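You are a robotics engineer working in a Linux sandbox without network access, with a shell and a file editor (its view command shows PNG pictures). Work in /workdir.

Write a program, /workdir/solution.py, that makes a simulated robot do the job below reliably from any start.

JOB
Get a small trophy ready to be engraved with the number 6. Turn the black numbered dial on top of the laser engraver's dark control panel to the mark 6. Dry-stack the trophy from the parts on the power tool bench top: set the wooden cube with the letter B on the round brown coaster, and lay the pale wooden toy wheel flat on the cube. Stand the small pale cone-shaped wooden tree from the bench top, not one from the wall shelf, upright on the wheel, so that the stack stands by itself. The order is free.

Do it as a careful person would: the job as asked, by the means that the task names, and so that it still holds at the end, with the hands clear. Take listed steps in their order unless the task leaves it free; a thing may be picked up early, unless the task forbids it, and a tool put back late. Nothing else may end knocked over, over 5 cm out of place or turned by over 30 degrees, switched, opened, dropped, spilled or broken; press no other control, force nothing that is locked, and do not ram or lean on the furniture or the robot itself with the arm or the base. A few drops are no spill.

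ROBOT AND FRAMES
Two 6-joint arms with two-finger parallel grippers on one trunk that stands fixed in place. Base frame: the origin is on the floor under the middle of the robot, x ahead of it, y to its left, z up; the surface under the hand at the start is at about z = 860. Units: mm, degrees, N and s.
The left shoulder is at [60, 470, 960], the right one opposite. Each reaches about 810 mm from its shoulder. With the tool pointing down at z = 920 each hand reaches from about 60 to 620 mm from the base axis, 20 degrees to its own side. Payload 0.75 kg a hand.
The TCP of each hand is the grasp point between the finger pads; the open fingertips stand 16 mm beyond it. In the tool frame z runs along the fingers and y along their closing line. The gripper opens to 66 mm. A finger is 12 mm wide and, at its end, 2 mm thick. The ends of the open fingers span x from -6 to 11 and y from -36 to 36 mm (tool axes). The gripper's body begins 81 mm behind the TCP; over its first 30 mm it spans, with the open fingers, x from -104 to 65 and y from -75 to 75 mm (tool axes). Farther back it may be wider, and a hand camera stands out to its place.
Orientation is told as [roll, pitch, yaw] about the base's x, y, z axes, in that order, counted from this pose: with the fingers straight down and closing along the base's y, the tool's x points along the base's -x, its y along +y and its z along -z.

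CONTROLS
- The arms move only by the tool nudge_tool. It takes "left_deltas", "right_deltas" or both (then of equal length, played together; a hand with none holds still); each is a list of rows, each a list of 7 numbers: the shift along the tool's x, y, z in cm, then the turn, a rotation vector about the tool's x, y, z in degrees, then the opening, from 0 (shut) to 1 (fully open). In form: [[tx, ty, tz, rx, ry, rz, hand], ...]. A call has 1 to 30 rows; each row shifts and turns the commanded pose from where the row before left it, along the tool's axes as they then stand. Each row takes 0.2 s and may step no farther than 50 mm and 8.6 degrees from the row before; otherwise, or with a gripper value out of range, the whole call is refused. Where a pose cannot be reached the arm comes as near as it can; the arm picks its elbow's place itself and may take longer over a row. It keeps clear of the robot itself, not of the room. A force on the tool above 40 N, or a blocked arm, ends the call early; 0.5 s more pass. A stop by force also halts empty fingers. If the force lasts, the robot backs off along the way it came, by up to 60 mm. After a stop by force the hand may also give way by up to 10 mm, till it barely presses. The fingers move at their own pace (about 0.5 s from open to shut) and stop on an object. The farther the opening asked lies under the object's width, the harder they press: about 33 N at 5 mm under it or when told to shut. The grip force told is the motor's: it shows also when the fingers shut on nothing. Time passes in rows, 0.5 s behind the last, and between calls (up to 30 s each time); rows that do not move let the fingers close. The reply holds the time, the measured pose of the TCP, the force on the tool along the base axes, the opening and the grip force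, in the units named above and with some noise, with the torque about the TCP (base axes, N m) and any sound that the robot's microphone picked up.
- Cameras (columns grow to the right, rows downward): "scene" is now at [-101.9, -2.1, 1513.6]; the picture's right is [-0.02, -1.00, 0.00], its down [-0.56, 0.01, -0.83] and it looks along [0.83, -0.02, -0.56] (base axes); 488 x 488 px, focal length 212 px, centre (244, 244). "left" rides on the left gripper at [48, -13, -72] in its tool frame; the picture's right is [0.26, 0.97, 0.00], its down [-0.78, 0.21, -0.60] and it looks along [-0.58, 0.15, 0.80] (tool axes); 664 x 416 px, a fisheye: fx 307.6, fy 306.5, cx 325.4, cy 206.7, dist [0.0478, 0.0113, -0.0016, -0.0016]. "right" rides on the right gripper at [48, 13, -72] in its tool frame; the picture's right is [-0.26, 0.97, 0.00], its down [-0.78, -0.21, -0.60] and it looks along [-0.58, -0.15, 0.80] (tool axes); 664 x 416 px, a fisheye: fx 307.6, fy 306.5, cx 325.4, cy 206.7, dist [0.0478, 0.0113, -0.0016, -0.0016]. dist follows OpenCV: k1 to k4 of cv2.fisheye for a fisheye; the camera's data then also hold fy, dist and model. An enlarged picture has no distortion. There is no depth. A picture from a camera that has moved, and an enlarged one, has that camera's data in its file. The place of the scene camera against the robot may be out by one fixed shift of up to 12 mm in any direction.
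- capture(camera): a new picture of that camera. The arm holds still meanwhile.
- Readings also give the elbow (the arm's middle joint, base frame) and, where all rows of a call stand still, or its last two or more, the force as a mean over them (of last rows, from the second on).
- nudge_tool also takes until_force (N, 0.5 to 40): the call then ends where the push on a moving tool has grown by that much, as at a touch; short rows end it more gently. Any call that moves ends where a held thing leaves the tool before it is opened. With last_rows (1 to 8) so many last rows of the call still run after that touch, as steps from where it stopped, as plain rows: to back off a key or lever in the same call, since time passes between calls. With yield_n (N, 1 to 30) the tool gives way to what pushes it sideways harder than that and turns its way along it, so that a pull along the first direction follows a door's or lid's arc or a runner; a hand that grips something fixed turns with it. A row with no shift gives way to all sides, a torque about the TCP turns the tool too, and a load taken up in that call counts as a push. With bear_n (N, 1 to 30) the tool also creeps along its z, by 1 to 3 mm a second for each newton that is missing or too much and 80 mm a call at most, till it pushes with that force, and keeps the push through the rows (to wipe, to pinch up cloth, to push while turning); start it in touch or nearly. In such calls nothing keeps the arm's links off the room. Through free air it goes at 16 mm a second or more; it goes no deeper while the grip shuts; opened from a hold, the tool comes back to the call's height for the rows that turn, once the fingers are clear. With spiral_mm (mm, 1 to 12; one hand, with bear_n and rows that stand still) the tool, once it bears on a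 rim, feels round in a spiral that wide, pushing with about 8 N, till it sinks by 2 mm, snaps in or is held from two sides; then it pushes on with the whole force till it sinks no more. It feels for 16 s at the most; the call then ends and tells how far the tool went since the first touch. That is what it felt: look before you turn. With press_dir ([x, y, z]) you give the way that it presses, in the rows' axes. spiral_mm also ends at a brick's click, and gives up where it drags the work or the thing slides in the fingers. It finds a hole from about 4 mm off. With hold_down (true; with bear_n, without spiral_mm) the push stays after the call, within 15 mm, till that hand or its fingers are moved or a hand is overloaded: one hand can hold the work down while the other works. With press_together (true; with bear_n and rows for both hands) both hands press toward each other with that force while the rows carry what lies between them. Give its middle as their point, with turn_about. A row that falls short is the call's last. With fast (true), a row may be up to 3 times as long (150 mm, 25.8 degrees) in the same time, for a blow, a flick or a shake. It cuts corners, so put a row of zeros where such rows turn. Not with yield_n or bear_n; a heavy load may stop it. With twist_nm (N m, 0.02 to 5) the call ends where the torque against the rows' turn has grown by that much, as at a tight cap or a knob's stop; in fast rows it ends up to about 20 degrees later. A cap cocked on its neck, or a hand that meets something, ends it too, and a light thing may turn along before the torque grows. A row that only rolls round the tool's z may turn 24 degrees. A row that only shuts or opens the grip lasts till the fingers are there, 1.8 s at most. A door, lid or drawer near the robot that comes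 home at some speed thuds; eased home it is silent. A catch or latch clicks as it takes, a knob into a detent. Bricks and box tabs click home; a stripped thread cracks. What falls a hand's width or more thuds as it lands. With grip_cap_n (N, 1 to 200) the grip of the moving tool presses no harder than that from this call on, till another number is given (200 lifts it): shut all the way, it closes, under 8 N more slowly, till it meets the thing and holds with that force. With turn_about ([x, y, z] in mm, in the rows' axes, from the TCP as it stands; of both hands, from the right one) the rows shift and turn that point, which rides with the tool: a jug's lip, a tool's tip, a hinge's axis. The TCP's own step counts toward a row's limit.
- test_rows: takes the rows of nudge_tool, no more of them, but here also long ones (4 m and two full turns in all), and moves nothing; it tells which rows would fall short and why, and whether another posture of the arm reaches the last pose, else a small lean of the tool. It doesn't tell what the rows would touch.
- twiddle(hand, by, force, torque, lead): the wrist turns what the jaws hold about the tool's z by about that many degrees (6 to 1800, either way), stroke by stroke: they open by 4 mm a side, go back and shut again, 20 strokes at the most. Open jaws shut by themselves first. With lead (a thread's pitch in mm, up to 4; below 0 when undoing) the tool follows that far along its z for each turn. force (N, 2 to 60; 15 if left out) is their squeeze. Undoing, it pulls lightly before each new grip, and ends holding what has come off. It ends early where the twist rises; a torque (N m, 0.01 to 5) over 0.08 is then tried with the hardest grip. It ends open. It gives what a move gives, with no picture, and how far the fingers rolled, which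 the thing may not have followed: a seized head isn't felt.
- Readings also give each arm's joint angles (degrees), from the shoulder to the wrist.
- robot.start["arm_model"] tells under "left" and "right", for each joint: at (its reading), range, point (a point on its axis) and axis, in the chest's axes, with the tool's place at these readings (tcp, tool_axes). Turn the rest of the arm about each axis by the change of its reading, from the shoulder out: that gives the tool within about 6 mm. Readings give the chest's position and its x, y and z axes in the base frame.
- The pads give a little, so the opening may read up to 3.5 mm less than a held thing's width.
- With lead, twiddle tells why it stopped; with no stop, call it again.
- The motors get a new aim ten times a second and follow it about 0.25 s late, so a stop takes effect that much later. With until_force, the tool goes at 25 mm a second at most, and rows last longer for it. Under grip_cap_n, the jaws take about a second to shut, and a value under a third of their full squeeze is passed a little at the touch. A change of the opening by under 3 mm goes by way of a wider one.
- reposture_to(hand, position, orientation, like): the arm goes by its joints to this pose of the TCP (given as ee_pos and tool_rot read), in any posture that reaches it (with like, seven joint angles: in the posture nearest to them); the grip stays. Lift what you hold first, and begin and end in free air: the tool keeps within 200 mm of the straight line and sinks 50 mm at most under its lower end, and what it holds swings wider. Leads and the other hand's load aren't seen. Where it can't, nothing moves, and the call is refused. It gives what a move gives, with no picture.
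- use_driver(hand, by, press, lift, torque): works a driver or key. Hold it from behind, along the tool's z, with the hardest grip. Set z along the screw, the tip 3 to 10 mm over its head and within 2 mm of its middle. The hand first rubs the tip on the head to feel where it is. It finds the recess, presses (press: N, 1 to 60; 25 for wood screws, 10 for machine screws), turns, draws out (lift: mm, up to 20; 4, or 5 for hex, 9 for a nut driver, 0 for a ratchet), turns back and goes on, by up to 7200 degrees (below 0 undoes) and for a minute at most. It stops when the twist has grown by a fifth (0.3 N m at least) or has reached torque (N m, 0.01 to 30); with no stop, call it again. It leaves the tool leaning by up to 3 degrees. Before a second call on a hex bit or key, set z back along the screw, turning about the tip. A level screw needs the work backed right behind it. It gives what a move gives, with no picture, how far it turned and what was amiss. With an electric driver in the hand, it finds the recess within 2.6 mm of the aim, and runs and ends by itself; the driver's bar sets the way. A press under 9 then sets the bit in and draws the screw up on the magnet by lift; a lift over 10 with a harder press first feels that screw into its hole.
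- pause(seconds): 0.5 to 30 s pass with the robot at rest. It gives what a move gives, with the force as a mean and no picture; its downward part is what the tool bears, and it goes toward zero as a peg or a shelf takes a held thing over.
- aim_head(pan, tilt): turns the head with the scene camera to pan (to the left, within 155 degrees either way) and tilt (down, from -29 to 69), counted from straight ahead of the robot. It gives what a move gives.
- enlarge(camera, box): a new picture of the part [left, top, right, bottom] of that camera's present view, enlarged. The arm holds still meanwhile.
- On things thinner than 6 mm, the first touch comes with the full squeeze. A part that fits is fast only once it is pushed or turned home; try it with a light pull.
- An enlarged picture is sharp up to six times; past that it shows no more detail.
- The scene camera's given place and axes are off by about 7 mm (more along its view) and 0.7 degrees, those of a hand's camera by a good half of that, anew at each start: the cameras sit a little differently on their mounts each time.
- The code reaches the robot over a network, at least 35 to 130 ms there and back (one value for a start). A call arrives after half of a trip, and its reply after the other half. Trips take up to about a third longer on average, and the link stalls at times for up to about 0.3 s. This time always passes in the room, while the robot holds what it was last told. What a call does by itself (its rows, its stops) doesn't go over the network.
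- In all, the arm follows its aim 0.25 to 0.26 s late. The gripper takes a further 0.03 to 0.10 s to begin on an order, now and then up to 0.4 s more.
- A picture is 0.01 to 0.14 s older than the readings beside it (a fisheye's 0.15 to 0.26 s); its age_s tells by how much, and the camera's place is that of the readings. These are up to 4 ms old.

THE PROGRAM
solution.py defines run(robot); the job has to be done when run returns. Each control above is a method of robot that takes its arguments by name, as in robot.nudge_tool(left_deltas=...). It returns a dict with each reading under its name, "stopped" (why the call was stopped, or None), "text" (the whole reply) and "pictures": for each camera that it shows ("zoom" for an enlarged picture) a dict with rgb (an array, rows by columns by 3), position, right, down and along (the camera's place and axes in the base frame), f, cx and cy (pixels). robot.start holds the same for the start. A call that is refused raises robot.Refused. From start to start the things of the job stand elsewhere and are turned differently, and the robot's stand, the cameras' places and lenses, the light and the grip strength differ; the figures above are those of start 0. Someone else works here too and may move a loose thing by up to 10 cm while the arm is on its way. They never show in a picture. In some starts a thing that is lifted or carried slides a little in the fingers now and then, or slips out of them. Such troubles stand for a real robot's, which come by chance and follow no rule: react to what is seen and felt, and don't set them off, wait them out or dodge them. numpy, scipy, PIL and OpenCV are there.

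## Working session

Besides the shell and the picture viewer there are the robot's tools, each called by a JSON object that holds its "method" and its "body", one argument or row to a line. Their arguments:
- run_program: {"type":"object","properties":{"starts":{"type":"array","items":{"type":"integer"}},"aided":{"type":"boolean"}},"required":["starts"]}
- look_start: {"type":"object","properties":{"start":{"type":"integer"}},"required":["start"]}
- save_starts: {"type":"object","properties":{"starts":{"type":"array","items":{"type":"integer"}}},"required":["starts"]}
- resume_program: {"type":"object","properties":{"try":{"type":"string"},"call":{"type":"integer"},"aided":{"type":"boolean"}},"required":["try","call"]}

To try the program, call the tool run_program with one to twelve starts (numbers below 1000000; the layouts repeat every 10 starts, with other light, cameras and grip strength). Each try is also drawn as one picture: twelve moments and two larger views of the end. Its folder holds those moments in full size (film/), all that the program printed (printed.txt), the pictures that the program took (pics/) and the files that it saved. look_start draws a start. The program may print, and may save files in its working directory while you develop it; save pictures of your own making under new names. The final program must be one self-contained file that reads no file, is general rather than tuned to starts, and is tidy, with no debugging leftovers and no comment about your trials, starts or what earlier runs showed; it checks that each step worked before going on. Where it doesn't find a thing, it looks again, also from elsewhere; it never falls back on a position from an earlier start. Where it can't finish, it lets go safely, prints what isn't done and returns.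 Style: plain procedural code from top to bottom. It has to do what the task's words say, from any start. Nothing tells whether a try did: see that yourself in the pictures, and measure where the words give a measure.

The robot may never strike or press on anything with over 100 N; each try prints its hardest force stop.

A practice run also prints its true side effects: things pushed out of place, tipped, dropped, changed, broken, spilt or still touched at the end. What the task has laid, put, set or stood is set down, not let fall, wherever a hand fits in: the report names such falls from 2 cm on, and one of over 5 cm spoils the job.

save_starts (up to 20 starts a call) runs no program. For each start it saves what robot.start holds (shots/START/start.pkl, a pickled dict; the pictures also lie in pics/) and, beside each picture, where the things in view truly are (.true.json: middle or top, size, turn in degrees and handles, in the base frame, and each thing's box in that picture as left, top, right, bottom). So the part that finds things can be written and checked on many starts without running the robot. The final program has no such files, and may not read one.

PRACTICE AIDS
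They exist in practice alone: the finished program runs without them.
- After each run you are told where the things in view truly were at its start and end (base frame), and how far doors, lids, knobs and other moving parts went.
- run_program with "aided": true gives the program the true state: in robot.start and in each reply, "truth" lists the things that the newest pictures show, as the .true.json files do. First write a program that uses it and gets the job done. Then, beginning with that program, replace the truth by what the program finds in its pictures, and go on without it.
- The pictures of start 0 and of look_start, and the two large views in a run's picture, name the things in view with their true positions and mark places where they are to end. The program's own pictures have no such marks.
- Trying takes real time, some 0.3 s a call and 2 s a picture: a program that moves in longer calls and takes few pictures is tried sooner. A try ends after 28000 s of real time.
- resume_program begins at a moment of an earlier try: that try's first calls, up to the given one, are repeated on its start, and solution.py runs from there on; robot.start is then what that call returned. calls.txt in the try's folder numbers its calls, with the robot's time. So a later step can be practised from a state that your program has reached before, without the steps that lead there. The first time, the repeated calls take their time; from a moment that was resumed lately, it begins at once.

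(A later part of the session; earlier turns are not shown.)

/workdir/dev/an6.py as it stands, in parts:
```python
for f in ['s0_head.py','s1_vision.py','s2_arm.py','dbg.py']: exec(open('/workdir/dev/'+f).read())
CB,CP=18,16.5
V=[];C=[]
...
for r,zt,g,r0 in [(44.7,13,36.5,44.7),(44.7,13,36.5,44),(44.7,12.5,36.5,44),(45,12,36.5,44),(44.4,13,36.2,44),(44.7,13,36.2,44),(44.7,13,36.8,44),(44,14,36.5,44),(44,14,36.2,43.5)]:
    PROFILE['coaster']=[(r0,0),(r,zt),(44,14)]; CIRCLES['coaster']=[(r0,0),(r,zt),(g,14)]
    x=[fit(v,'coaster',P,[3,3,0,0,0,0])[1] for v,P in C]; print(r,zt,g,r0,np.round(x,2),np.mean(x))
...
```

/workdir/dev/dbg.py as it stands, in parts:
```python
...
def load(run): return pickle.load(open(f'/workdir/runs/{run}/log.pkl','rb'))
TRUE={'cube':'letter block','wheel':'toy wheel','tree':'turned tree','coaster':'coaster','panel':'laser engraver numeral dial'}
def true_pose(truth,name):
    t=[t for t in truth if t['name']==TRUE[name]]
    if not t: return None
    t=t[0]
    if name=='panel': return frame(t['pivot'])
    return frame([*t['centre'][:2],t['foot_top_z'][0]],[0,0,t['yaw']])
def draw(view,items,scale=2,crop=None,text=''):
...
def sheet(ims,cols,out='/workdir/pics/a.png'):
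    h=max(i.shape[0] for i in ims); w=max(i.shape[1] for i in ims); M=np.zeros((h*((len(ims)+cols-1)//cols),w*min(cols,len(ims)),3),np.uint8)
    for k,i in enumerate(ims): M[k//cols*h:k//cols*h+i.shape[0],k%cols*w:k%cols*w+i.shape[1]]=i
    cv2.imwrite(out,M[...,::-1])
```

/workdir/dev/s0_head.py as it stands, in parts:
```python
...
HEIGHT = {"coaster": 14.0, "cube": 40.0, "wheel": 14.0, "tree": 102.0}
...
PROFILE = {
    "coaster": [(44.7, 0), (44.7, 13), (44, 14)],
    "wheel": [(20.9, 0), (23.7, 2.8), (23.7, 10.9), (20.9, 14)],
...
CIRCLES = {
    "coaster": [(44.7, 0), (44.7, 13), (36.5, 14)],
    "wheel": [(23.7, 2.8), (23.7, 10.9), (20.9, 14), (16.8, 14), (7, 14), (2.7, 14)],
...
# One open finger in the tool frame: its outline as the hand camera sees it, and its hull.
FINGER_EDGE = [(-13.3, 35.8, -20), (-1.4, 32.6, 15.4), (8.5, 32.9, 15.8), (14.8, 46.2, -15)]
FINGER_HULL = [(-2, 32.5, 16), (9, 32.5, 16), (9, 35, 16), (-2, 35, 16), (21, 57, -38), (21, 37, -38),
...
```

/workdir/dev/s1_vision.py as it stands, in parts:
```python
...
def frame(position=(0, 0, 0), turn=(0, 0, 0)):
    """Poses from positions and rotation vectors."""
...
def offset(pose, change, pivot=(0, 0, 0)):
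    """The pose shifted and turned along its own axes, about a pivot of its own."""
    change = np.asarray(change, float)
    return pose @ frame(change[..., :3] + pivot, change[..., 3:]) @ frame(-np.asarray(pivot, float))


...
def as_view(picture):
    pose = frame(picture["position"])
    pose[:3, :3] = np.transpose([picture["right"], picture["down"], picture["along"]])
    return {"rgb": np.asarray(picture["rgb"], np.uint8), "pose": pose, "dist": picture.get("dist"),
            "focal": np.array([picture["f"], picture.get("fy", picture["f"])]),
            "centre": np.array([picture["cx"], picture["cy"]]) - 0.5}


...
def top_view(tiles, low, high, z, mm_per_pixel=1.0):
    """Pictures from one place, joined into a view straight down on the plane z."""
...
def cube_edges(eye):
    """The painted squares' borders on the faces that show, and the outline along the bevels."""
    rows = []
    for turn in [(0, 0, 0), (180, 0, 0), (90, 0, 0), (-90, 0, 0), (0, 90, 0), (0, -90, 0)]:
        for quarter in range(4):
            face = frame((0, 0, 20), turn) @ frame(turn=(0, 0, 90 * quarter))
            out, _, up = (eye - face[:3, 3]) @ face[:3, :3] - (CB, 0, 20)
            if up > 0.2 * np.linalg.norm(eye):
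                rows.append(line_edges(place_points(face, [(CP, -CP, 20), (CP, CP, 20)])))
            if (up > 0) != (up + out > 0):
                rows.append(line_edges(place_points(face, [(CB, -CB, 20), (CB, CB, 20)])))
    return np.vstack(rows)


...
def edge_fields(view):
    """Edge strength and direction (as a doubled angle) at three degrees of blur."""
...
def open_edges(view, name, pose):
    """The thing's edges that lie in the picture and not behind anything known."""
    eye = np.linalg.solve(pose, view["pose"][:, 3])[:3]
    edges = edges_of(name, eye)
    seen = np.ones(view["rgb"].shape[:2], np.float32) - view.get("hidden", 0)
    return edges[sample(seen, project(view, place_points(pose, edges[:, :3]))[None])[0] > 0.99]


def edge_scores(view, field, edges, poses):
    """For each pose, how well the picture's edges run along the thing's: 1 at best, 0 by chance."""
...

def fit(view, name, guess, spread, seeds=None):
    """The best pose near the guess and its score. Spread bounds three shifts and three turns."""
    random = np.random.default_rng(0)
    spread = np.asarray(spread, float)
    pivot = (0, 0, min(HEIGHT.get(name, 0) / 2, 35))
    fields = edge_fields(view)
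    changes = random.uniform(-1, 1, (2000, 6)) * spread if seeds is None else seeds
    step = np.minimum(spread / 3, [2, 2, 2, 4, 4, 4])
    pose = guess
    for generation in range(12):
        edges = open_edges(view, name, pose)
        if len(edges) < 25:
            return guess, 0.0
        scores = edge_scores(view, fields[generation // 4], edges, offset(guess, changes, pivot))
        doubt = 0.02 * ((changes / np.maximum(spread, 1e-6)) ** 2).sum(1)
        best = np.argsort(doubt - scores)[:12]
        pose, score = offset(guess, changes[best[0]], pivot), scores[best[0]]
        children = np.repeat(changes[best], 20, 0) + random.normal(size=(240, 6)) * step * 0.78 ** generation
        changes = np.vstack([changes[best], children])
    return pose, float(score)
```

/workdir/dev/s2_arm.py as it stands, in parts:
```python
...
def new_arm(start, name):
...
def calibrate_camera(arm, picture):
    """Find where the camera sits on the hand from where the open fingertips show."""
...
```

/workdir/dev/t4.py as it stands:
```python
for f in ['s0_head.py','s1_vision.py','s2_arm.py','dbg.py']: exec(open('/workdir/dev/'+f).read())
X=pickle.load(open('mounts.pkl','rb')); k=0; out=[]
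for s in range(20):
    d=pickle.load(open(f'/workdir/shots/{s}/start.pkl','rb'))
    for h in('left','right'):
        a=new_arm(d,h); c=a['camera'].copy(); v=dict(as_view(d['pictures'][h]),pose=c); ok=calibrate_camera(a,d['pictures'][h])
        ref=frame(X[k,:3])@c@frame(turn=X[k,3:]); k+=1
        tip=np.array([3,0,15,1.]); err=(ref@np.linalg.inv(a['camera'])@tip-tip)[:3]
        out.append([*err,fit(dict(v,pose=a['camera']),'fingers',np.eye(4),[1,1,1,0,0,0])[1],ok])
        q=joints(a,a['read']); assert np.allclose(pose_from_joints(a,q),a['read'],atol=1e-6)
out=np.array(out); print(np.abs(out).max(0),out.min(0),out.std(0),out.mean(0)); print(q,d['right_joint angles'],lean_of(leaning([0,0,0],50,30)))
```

View /workdir/pics/a.png

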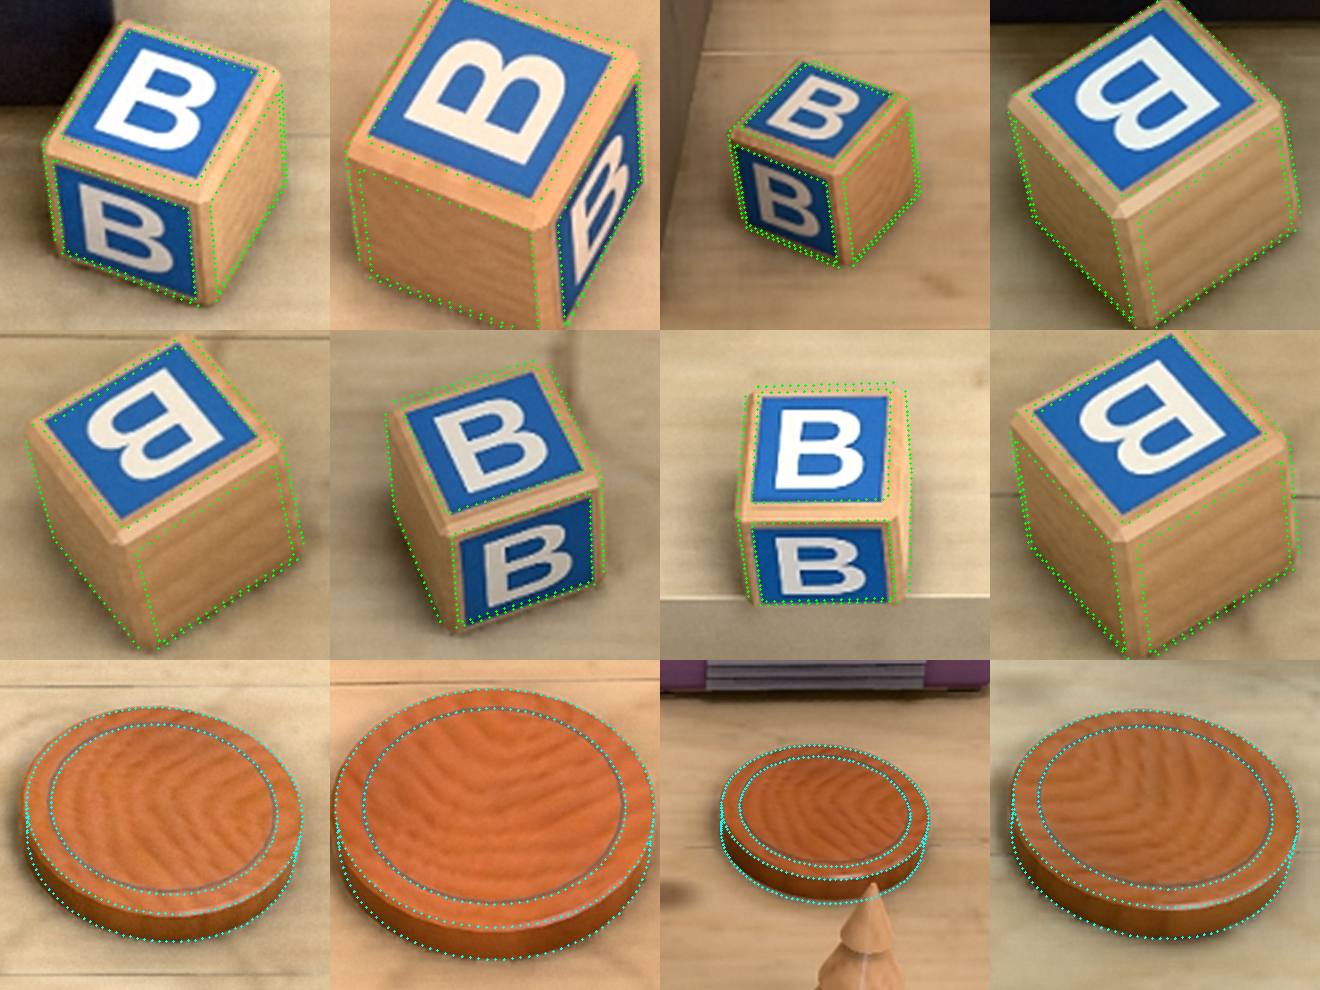

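```bash
cd /workdir/dev; sed -i 's/^for CB,CP in .*/for CB,CP in [(18,14.6),(18,14.9),(18,15.2),(18,15.5),(17.5,15.2),(17,15.2),(18.5,15.2)]:/; s/^CB,CP=18,16.5/CB,CP=18,15.2/; s/^for r,zt,g,r0 in .*/for r,zt,g,r0 in [(44.8,12.5,36.7,1.5),(44.8,12.5,36.7,1),(44.8,12.5,36.9,1.5),(45,12.5,36.9,1.5),(44.8,12.2,36.7,1.8),(44.6,12.5,36.7,1.5)]:/; s/=\[(r0,0),(r,zt),(44,14)\]/=[(r-1,0),(r,r0),(r,zt),(r-1.5,14)]/; s/=\[(r0,0),(r,zt),(g,14)\]/=[(r,r0),(r,zt),(g,14)]/' an6.py; python3 an6.py
```

```text
18 14.6 [0.35 0.36 0.38 0.35 0.37 0.46 0.49 0.31 0.44] 0.3883898839462203
18 14.9 [0.4  0.4  0.42 0.4  0.38 0.56 0.6  0.36 0.48] 0.44326543967791543
18 15.2 [0.46 0.44 0.44 0.44 0.42 0.65 0.69 0.41 0.51] 0.4948021076234995
18 15.5 [0.5  0.49 0.42 0.46 0.47 0.65 0.65 0.43 0.51] 0.5073097733508628
17.5 15.2 [0.43 0.44 0.43 0.42 0.38 0.66 0.69 0.4  0.51] 0.48555068844468213
17 15.2 [0.4  0.41 0.43 0.39 0.35 0.66 0.69 0.37 0.47] 0.46339621241943324
18.5 15.2 [0.47 0.43 0.44 0.4  0.46 0.64 0.68 0.37 0.46] 0.48319402230701525
44.8 12.5 36.7 1.5 [0.64 0.73 0.61 0.69 0.66 0.63 0.57 0.64 0.62] 0.64318856247873
44.8 12.5 36.7 1 [0.65 0.73 0.58 0.69 0.63 0.6  0.53 0.6  0.59] 0.6236631442615201
44.8 12.5 36.9 1.5 [0.67 0.72 0.63 0.7  0.67 0.63 0.56 0.59 0.59] 0.6401528815231678
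45 12.5 36.9 1.5 [0.71 0.72 0.58 0.69 0.62 0.57 0.49 0.52 0.54] 0.6059107428266172
44.8 12.2 36.7 1.8 [0.61 0.7  0.63 0.67 0.67 0.65 0.6  0.65 0.63] 0.6450706390864834
44.6 12.5 36.7 1.5 [0.57 0.67 0.63 0.66 0.68 0.68 0.63 0.7  0.66] 0.6546513353001646
```

```bash
cd /workdir/dev; python3 - <<'E'
s=open('s1_vision.py').read()
s=s.replace('- (CB, 0, 20)','- (18, 0, 20)').replace('[(CP, -CP, 20), (CP, CP, 20)]','[(15.4, -15.4, 20), (15.4, 15.4, 20)]').replace('[(CB, -CB, 20), (CB, CB, 20)]','[(18, -18, 20), (18, 18, 20)]')
a=s.index('def fit(')
s=s[:a]+'''def fit(view, name, guess, spread, seeds=None):
    """The best pose near the guess and its score. Spread bounds three shifts and three turns."""
    random = np.random.default_rng(0)
    spread = np.asarray(spread, float)
    pivot = (0, 0, min(HEIGHT.get(name, 0) / 2, 35))
    fields = edge_fields(view)
    changes = random.uniform(-1, 1, (2000, 6)) * spread if seeds is None else seeds
    step = np.minimum(spread / 3, [2, 2, 2, 4, 4, 4])
    pose = guess
    for generation in range(21):
        if generation % 3 == 0:
            edges = open_edges(view, name, pose)
        if len(edges) < 25:
            return guess, 0.0
        scores = edge_scores(view, fields[min(generation // 5, 2)], edges, offset(guess, changes, pivot))
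        doubt = 0.015 * ((changes / np.maximum(spread, 1e-6)) ** 2).sum(1)
        best = np.argsort(doubt - scores)[:24]
        pose, score = offset(guess, changes[best[0]], pivot), scores[best[0]]
        parent, one, other = changes[random.choice(best, (3, 200))]
        noise = random.normal(size=(200, 6)) * step * 0.8 ** generation
        changes = np.vstack([changes[best], parent + (one - other) * random.uniform(0, 1.3, (200, 1)) + noise])
    return pose, float(score)
'''
open('s1_vision.py','w').write(s)
s=open('s0_head.py').read()
s=s.replace('[(44.7, 0), (44.7, 13), (44, 14)]','[(43.5, 0), (44.7, 1.5), (44.7, 12.5), (43.5, 14)]').replace('[(44.7, 0), (44.7, 13), (36.5, 14)]','[(44.7, 1.5), (44.7, 12.5), (36.7, 14)]')
open('s0_head.py','w').write(s)
E
sed -i 's/^out=np.array(out);/out=np.array(out); print(out[:,2]);/' t4.py; time python3 t4.py; cat an4.py | head -60
```

```text
[ -1.   -11.22  -0.85  -0.98  -1.21  -1.53  -1.11  -2.28  -1.05  -1.2   -1.38  -1.35  -1.03  -1.6   -1.64  -1.28  -0.75  -4.26  -0.68  -1.22  -1.23  -1.34  -0.78  -1.2
  -1.06  -1.17  -1.02  -1.19  -0.71  -1.06  -1.03  -1.34  -1.32  -1.08  -0.37  -0.93  -1.54  -1.11  -0.98  -0.95]
[ 3.68  2.71 11.22  0.82  1.  ] [ -0.29  -2.71 -11.22   0.55   1.  ] [0.59 0.5  1.66 0.07 0.  ] [ 0.28 -0.1  -1.48  0.72  1.  ]
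[ -0.01  -7.98  79.59   0.11 108.79   0.12] [0.0, -19.2, 0.0, 90.8, 0.1, 108.9, 0.1] (np.float64(50.0), np.float64(29.999999999999993))
from an0 import *
# resample part pictures on a vertical plane through the axis (side silhouettes) or horizontal plane
def plane_img(p,o,eu,ev,us,vs):
    U,V=np.meshgrid(us,vs); P=o+U[...,None]*eu+V[...,None]*ev
    uv=project(p,P).astype(np.float32)-.5
    return cv2.remap(p['rgb'],uv[...,0],uv[...,1],cv2.INTER_CUBIC)
def grid(im,us,vs,step=10):
    im=im.copy()
    for i,u in enumerate(us):
        if abs(u/step-round(u/step))<1e-6: im[::4,i]=(255,0,0); cv2.putText(im,str(int(round(u))),(i+2,12),0,.4,(0,0,255))
    for i,v in enumerate(vs):
        if abs(v/step-round(v/step))<1e-6: im[i,::4]=(255,0,0); cv2.putText(im,str(int(round(v))),(2,i-2),0,.4,(0,0,255))
    return im
out=[]
L=load('004_start1'); Z=[e for e in L if e['tag']=='zoom grip']
for e,pl in((Z[0],'y'),(Z[2],'x')):
    from base0 import rpy
    p=e['pictures']['zoom']; o=np.array(e['read']['right_ee_pos']); R=rpy(e['read']['right_tool_rot'])
    p=moved(p,[5,-3,0,0,0,0],o)
    us=np.arange(40,-240,-.4); vs=np.arange(-120,100,.4)
    out.append(grid(plane_img(p,o,R[:,2],R[:,0] if pl=='y' else R[:,1],us,vs),us,vs,20))
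cv2.imwrite('/workdir/pics/a.png',np.hstack(out)[...,::-1])
real	0m22.806s
user	0m21.720s
sys	0m1.414s
```

```bash
cd /workdir/dev; cat > /tmp/x.py <<'E'
for f in ['s0_head.py','s1_vision.py','s2_arm.py','dbg.py']: exec(open('/workdir/dev/'+f).read())
X=pickle.load(open('mounts.pkl','rb')); ims=[]
for k in (1,17,0):
    d=pickle.load(open(f'/workdir/shots/{k//2}/start.pkl','rb')); h=('left','right')[k%2]
    a=new_arm(d,h); c=a['camera'].copy(); calibrate_camera(a,d['pictures'][h]); print(k,X[k],a['camera'][:3,3]-c[:3,3])
    for cam in (a['camera'],frame(X[k,:3])@c@frame(turn=X[k,3:])):
        v=dict(as_view(d['pictures'][h]),pose=cam); v['rgb']=(255*(v['rgb']/255.)**.6).astype(np.uint8); ims.append(draw(v,[('fingers',np.eye(4))],2)[150:600,250:1200])
sheet(ims,2)
E
python3 /tmp/x.py
```

```text
1 [-1.01 -4.67  1.27  0.17  0.03 -1.37] [-4.4  -2.12 12.63]
17 [-3.24 -5.86  1.72  0.86  1.44  0.8 ] [-3.8  -4.06  6.53]
0 [-2.   -2.63  1.44  0.15  0.19 -0.36] [-1.97 -2.18  2.55]
```

View /workdir/pics/a.png

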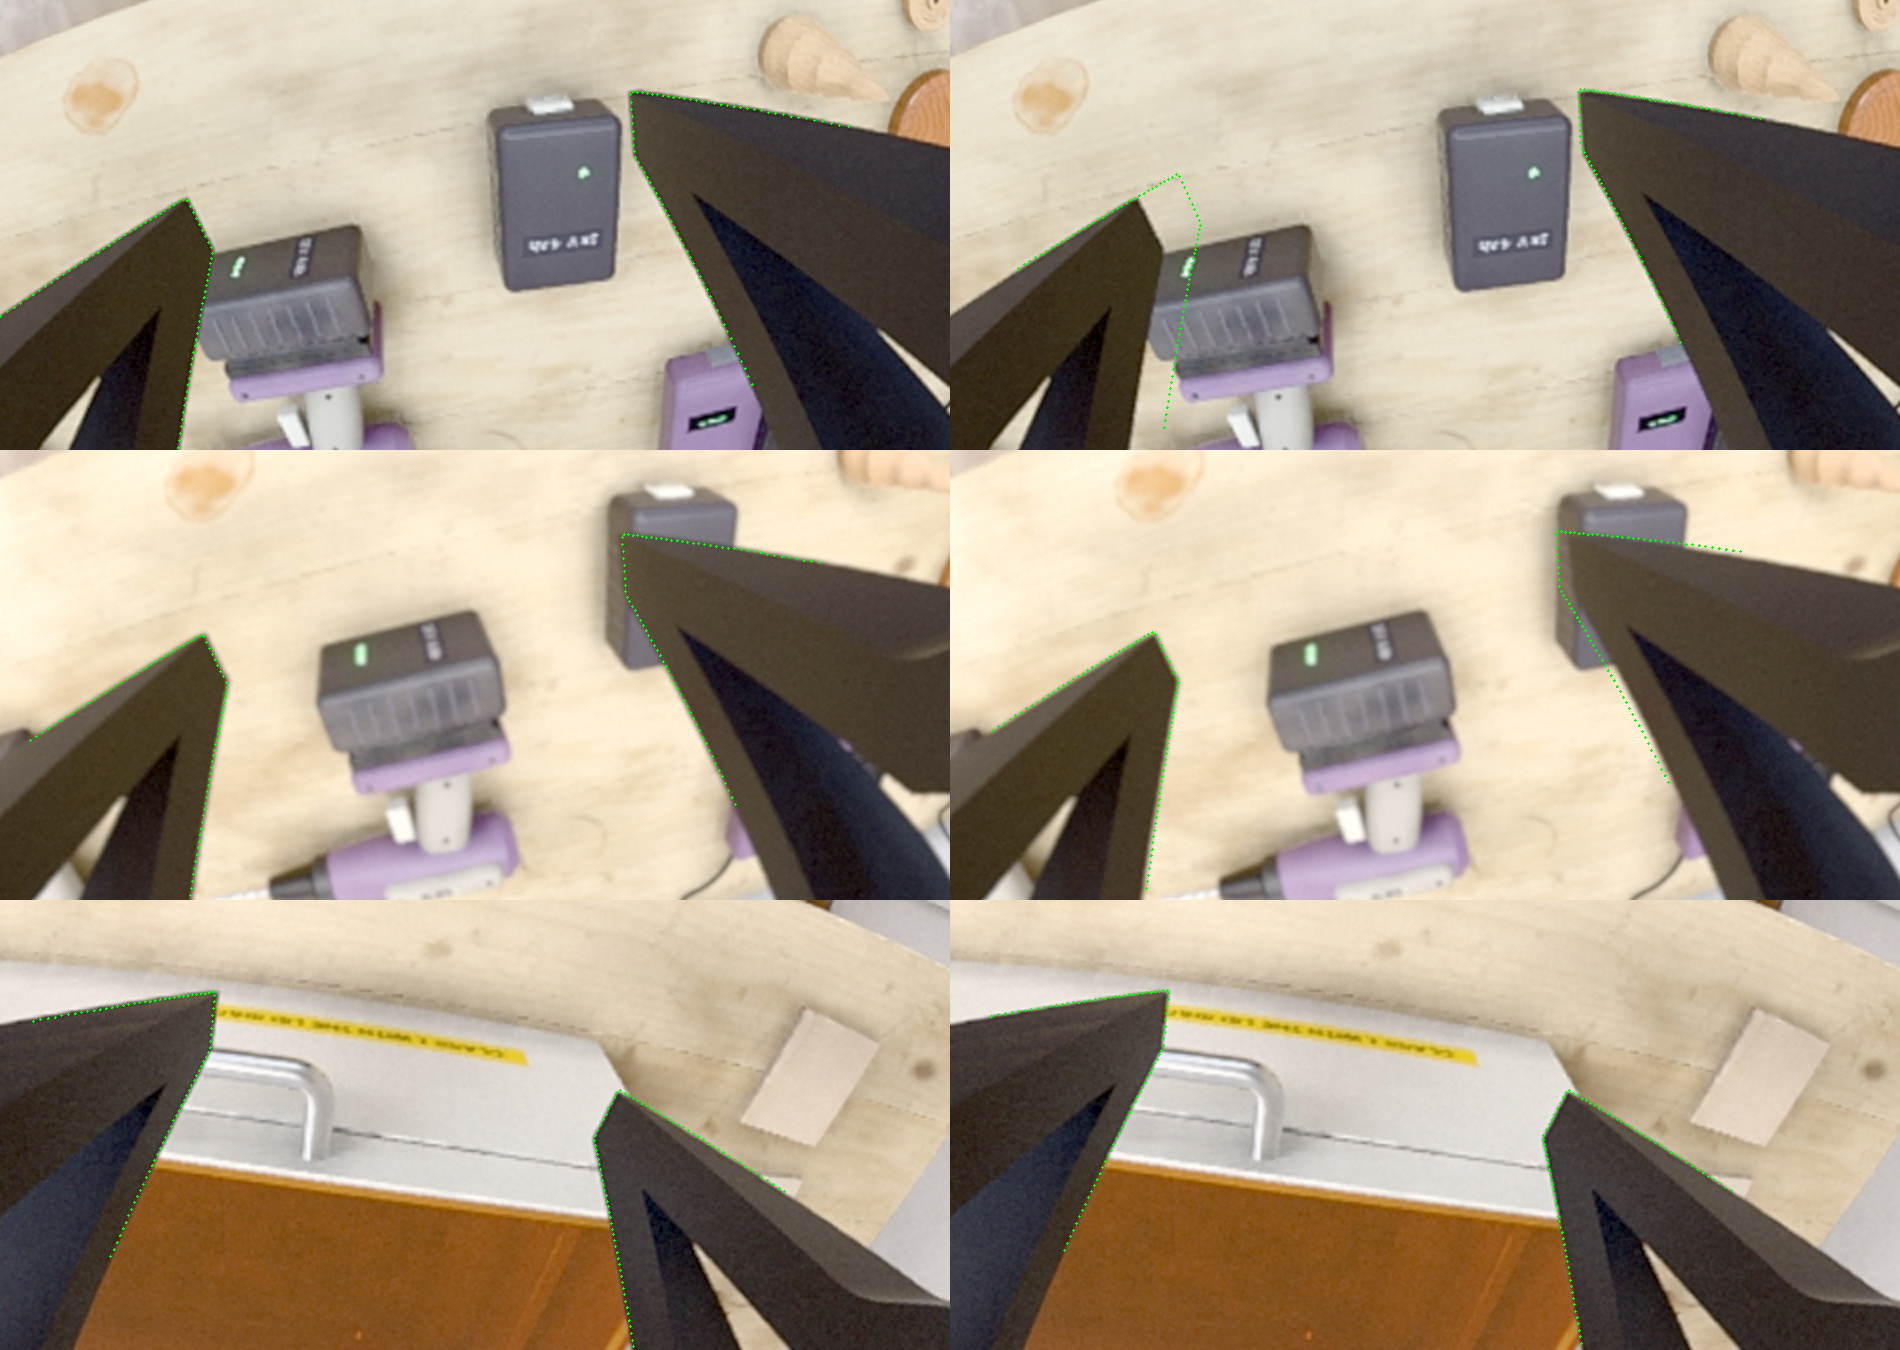

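```bash
cd /workdir/dev; python3 - <<'E'
s=open('s0_head.py').read()
s=s.replace('[(-13.3, 35.8, -20), (-1.4, 32.6, 15.4), (8.5, 32.9, 15.8), (14.8, 46.2, -15)]','[(-13.3, 36.1, -20), (-1.4, 32.9, 15.4), (8.5, 33.2, 15.8), (14.8, 46.5, -15)]')
open('s0_head.py','w').write(s)
E
cat > /tmp/x.py <<'E'
for f in ['s0_head.py','s1_vision.py','s2_arm.py','dbg.py']: exec(open('/workdir/dev/'+f).read())
ims=[];ps=[]
for s in (0,12,14,17):
    M=load(f'005_start{s}'); T=[as_view(e['pictures']['zoom']) for e in M if e['tag']=='zoom tile']
    if s==0: print([(e['tag'],e.get('kw'),[p['rgb'].shape for p in e.get('pictures',{}).values()]) for e in M])
    ims.append(cv2.resize(top_view(T,(220,-480),(840,480),860.)['rgb'],None,fx=.62,fy=.62,interpolation=cv2.INTER_AREA))
    for e in M:
        if e['tag']=='zoom '+TRUE['panel']:
            v=as_view(e['pictures']['zoom']); P,sc=fit(v,'panel',true_pose(M[0]['truth'],'panel'),[35,35,0,0,0,3]); ps.append(draw(v,[('panel',P)],1,text='%.2f'%sc)[50:434,50:434])
sheet(ims+ps,4)
E
python3 /tmp/x.py | cut -c1-900
```

```text
[('start', None, [(488, 488, 3), (416, 664, 3), (416, 664, 3)]), ('pic ', None, [(488, 488, 3)]), ('zoom tile', None, [(488, 488, 3)]), ('zoom tile', None, [(488, 488, 3)]), ('zoom tile', None, [(488, 488, 3)]), ('zoom laser engraver numeral dial', None, [(488, 488, 3)]), ('zoom letter block', None, [(488, 488, 3)]), ('zoom toy wheel', None, [(488, 488, 3)]), ('zoom turned tree', None, [(488, 488, 3)]), ('zoom coaster', None, [(488, 488, 3)])]
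```

View /workdir/pics/a.png

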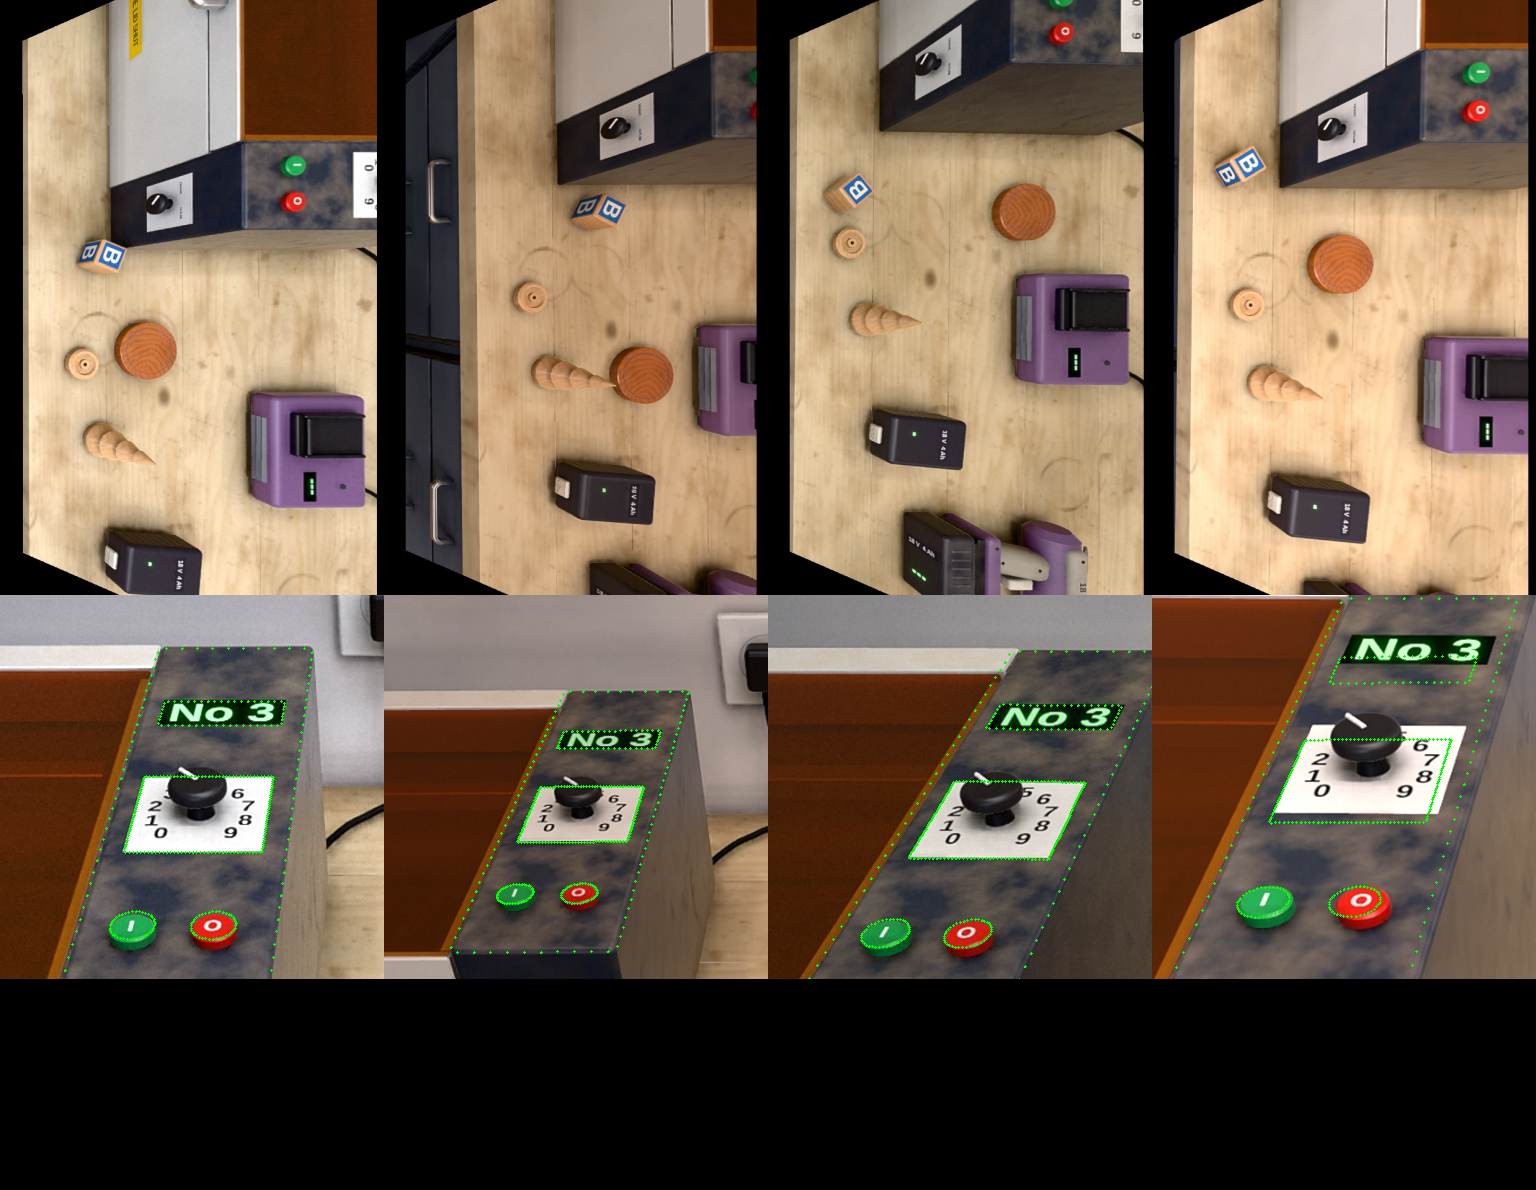

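```bash
cd /workdir/dev; cat > /tmp/x.py <<'E'
for f in ['s0_head.py','s1_vision.py','s2_arm.py','dbg.py']: exec(open('/workdir/dev/'+f).read())
for s in (0,2,7,11,12,13,14,15,16,17,18,19):
    M=load(f'005_start{s}'); out=[]
    for n in ('panel','coaster','tree','wheel'):
      for e in M:
        if e['tag']=='zoom '+TRUE[n]:
            v=as_view(e['pictures']['zoom']); T=true_pose(M[0]['truth'],n); r=np.random.default_rng(0)
            way=T[:3,3]-v['pose'][:3,3]; way/=way[2]; way=way@T[:3,:3]
            seeds=r.uniform(-1,1,(8000,6))*[50,30,0,0,0,2*(n=='panel')]; seeds[:,:3]+=r.uniform(-30,30,(8000,1))*way
            P,sc=fit(v,n,T,[90,90,90,0,0,6*(n=='panel')],seeds); out.append(f'{n} {(P-T)[:3,3].round(0)} {sc:.2f}')
    print(s,v['pose'][:3,3].round(0),round(M[0]['pictures']['scene']['f']),*out)
E
python3 /tmp/x.py
```

```text
0 [-108.    0. 1500.] 212 panel [-11.  -4.   7.] 0.58 coaster [-8. -4.  5.] 0.73 tree [-5. -5.  5.] 0.52 wheel [-9. -4.  8.] 0.57
2 [-108.    0. 1500.] 235 panel [-29. -13.  26.] 0.44 coaster [-6. -4. 15.] 0.65 tree [ 4. -5.  6.] 0.56 wheel [-5. -4. 13.] 0.56
7 [-108.   -0. 1500.] 210 panel [-12.  -7.  12.] 0.54 coaster [-10.  -3.   8.] 0.73 tree [-10.  -3.   7.] 0.57 wheel [-13.  -2.  12.] 0.55
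11 [-108.    0. 1500.] 248 panel [-8.  2.  1.] 0.46 coaster [-6. -1.  2.] 0.74 tree [ 3. -3. -3.] 0.53 wheel [-6. -2.  5.] 0.56
12 [-108.    0. 1500.] 185 panel [-2.  2. -1.] 0.55 coaster [-0.  2. -0.] 0.63 tree [ 3.  0. -1.] 0.55 wheel [-2.  1.  2.] 0.56
13 [-108.   -0. 1500.] 236 panel [4. 3. 2.] 0.48 coaster [7. 3. 2.] 0.69 tree [13.  1. -2.] 0.53 wheel [8. 3. 2.] 0.57
14 [-108.    0. 1500.] 216 panel [ -6. -17.   3.] 0.53 coaster [ -6. -17.  -1.] 0.68 tree [ -8. -14.   5.] 0.55 wheel [ -9. -14.   6.] 0.57
15 [-108.    0. 1500.] 205 panel [ 1.  2. -1.] 0.52 coaster [ 6.  3. -3.] 0.68 tree [13.  1. -8.] 0.56 wheel [ 6.  3. -2.] 0.58
16 [-108.   -0. 1500.] 183 panel [-8. -5. -1.] 0.53 coaster [ 1. -3. -5.] 0.68 tree [  9.  -5. -11.] 0.56 wheel [ 1. -3. -4.] 0.57
17 [-108.   -0. 1500.] 248 panel [ -7. -16.  32.] 0.44 coaster [ -3. -12.  29.] 0.70 tree [  5. -13.  17.] 0.51 wheel [ -3. -11.  28.] 0.57
18 [-108.    0. 1500.] 245 panel [-10.  -5.   5.] 0.50 coaster [ 1.  1. -3.] 0.73 tree [ 5.  1. -7.] 0.56 wheel [ 0.  2. -1.] 0.58
19 [-108.   -0. 1500.] 231 panel [-11.  -4.  -3.] 0.46 coaster [-2. -4. -4.] 0.69 tree [ 5. -5. -5.] 0.43 wheel [-3. -5. -1.] 0.56
```

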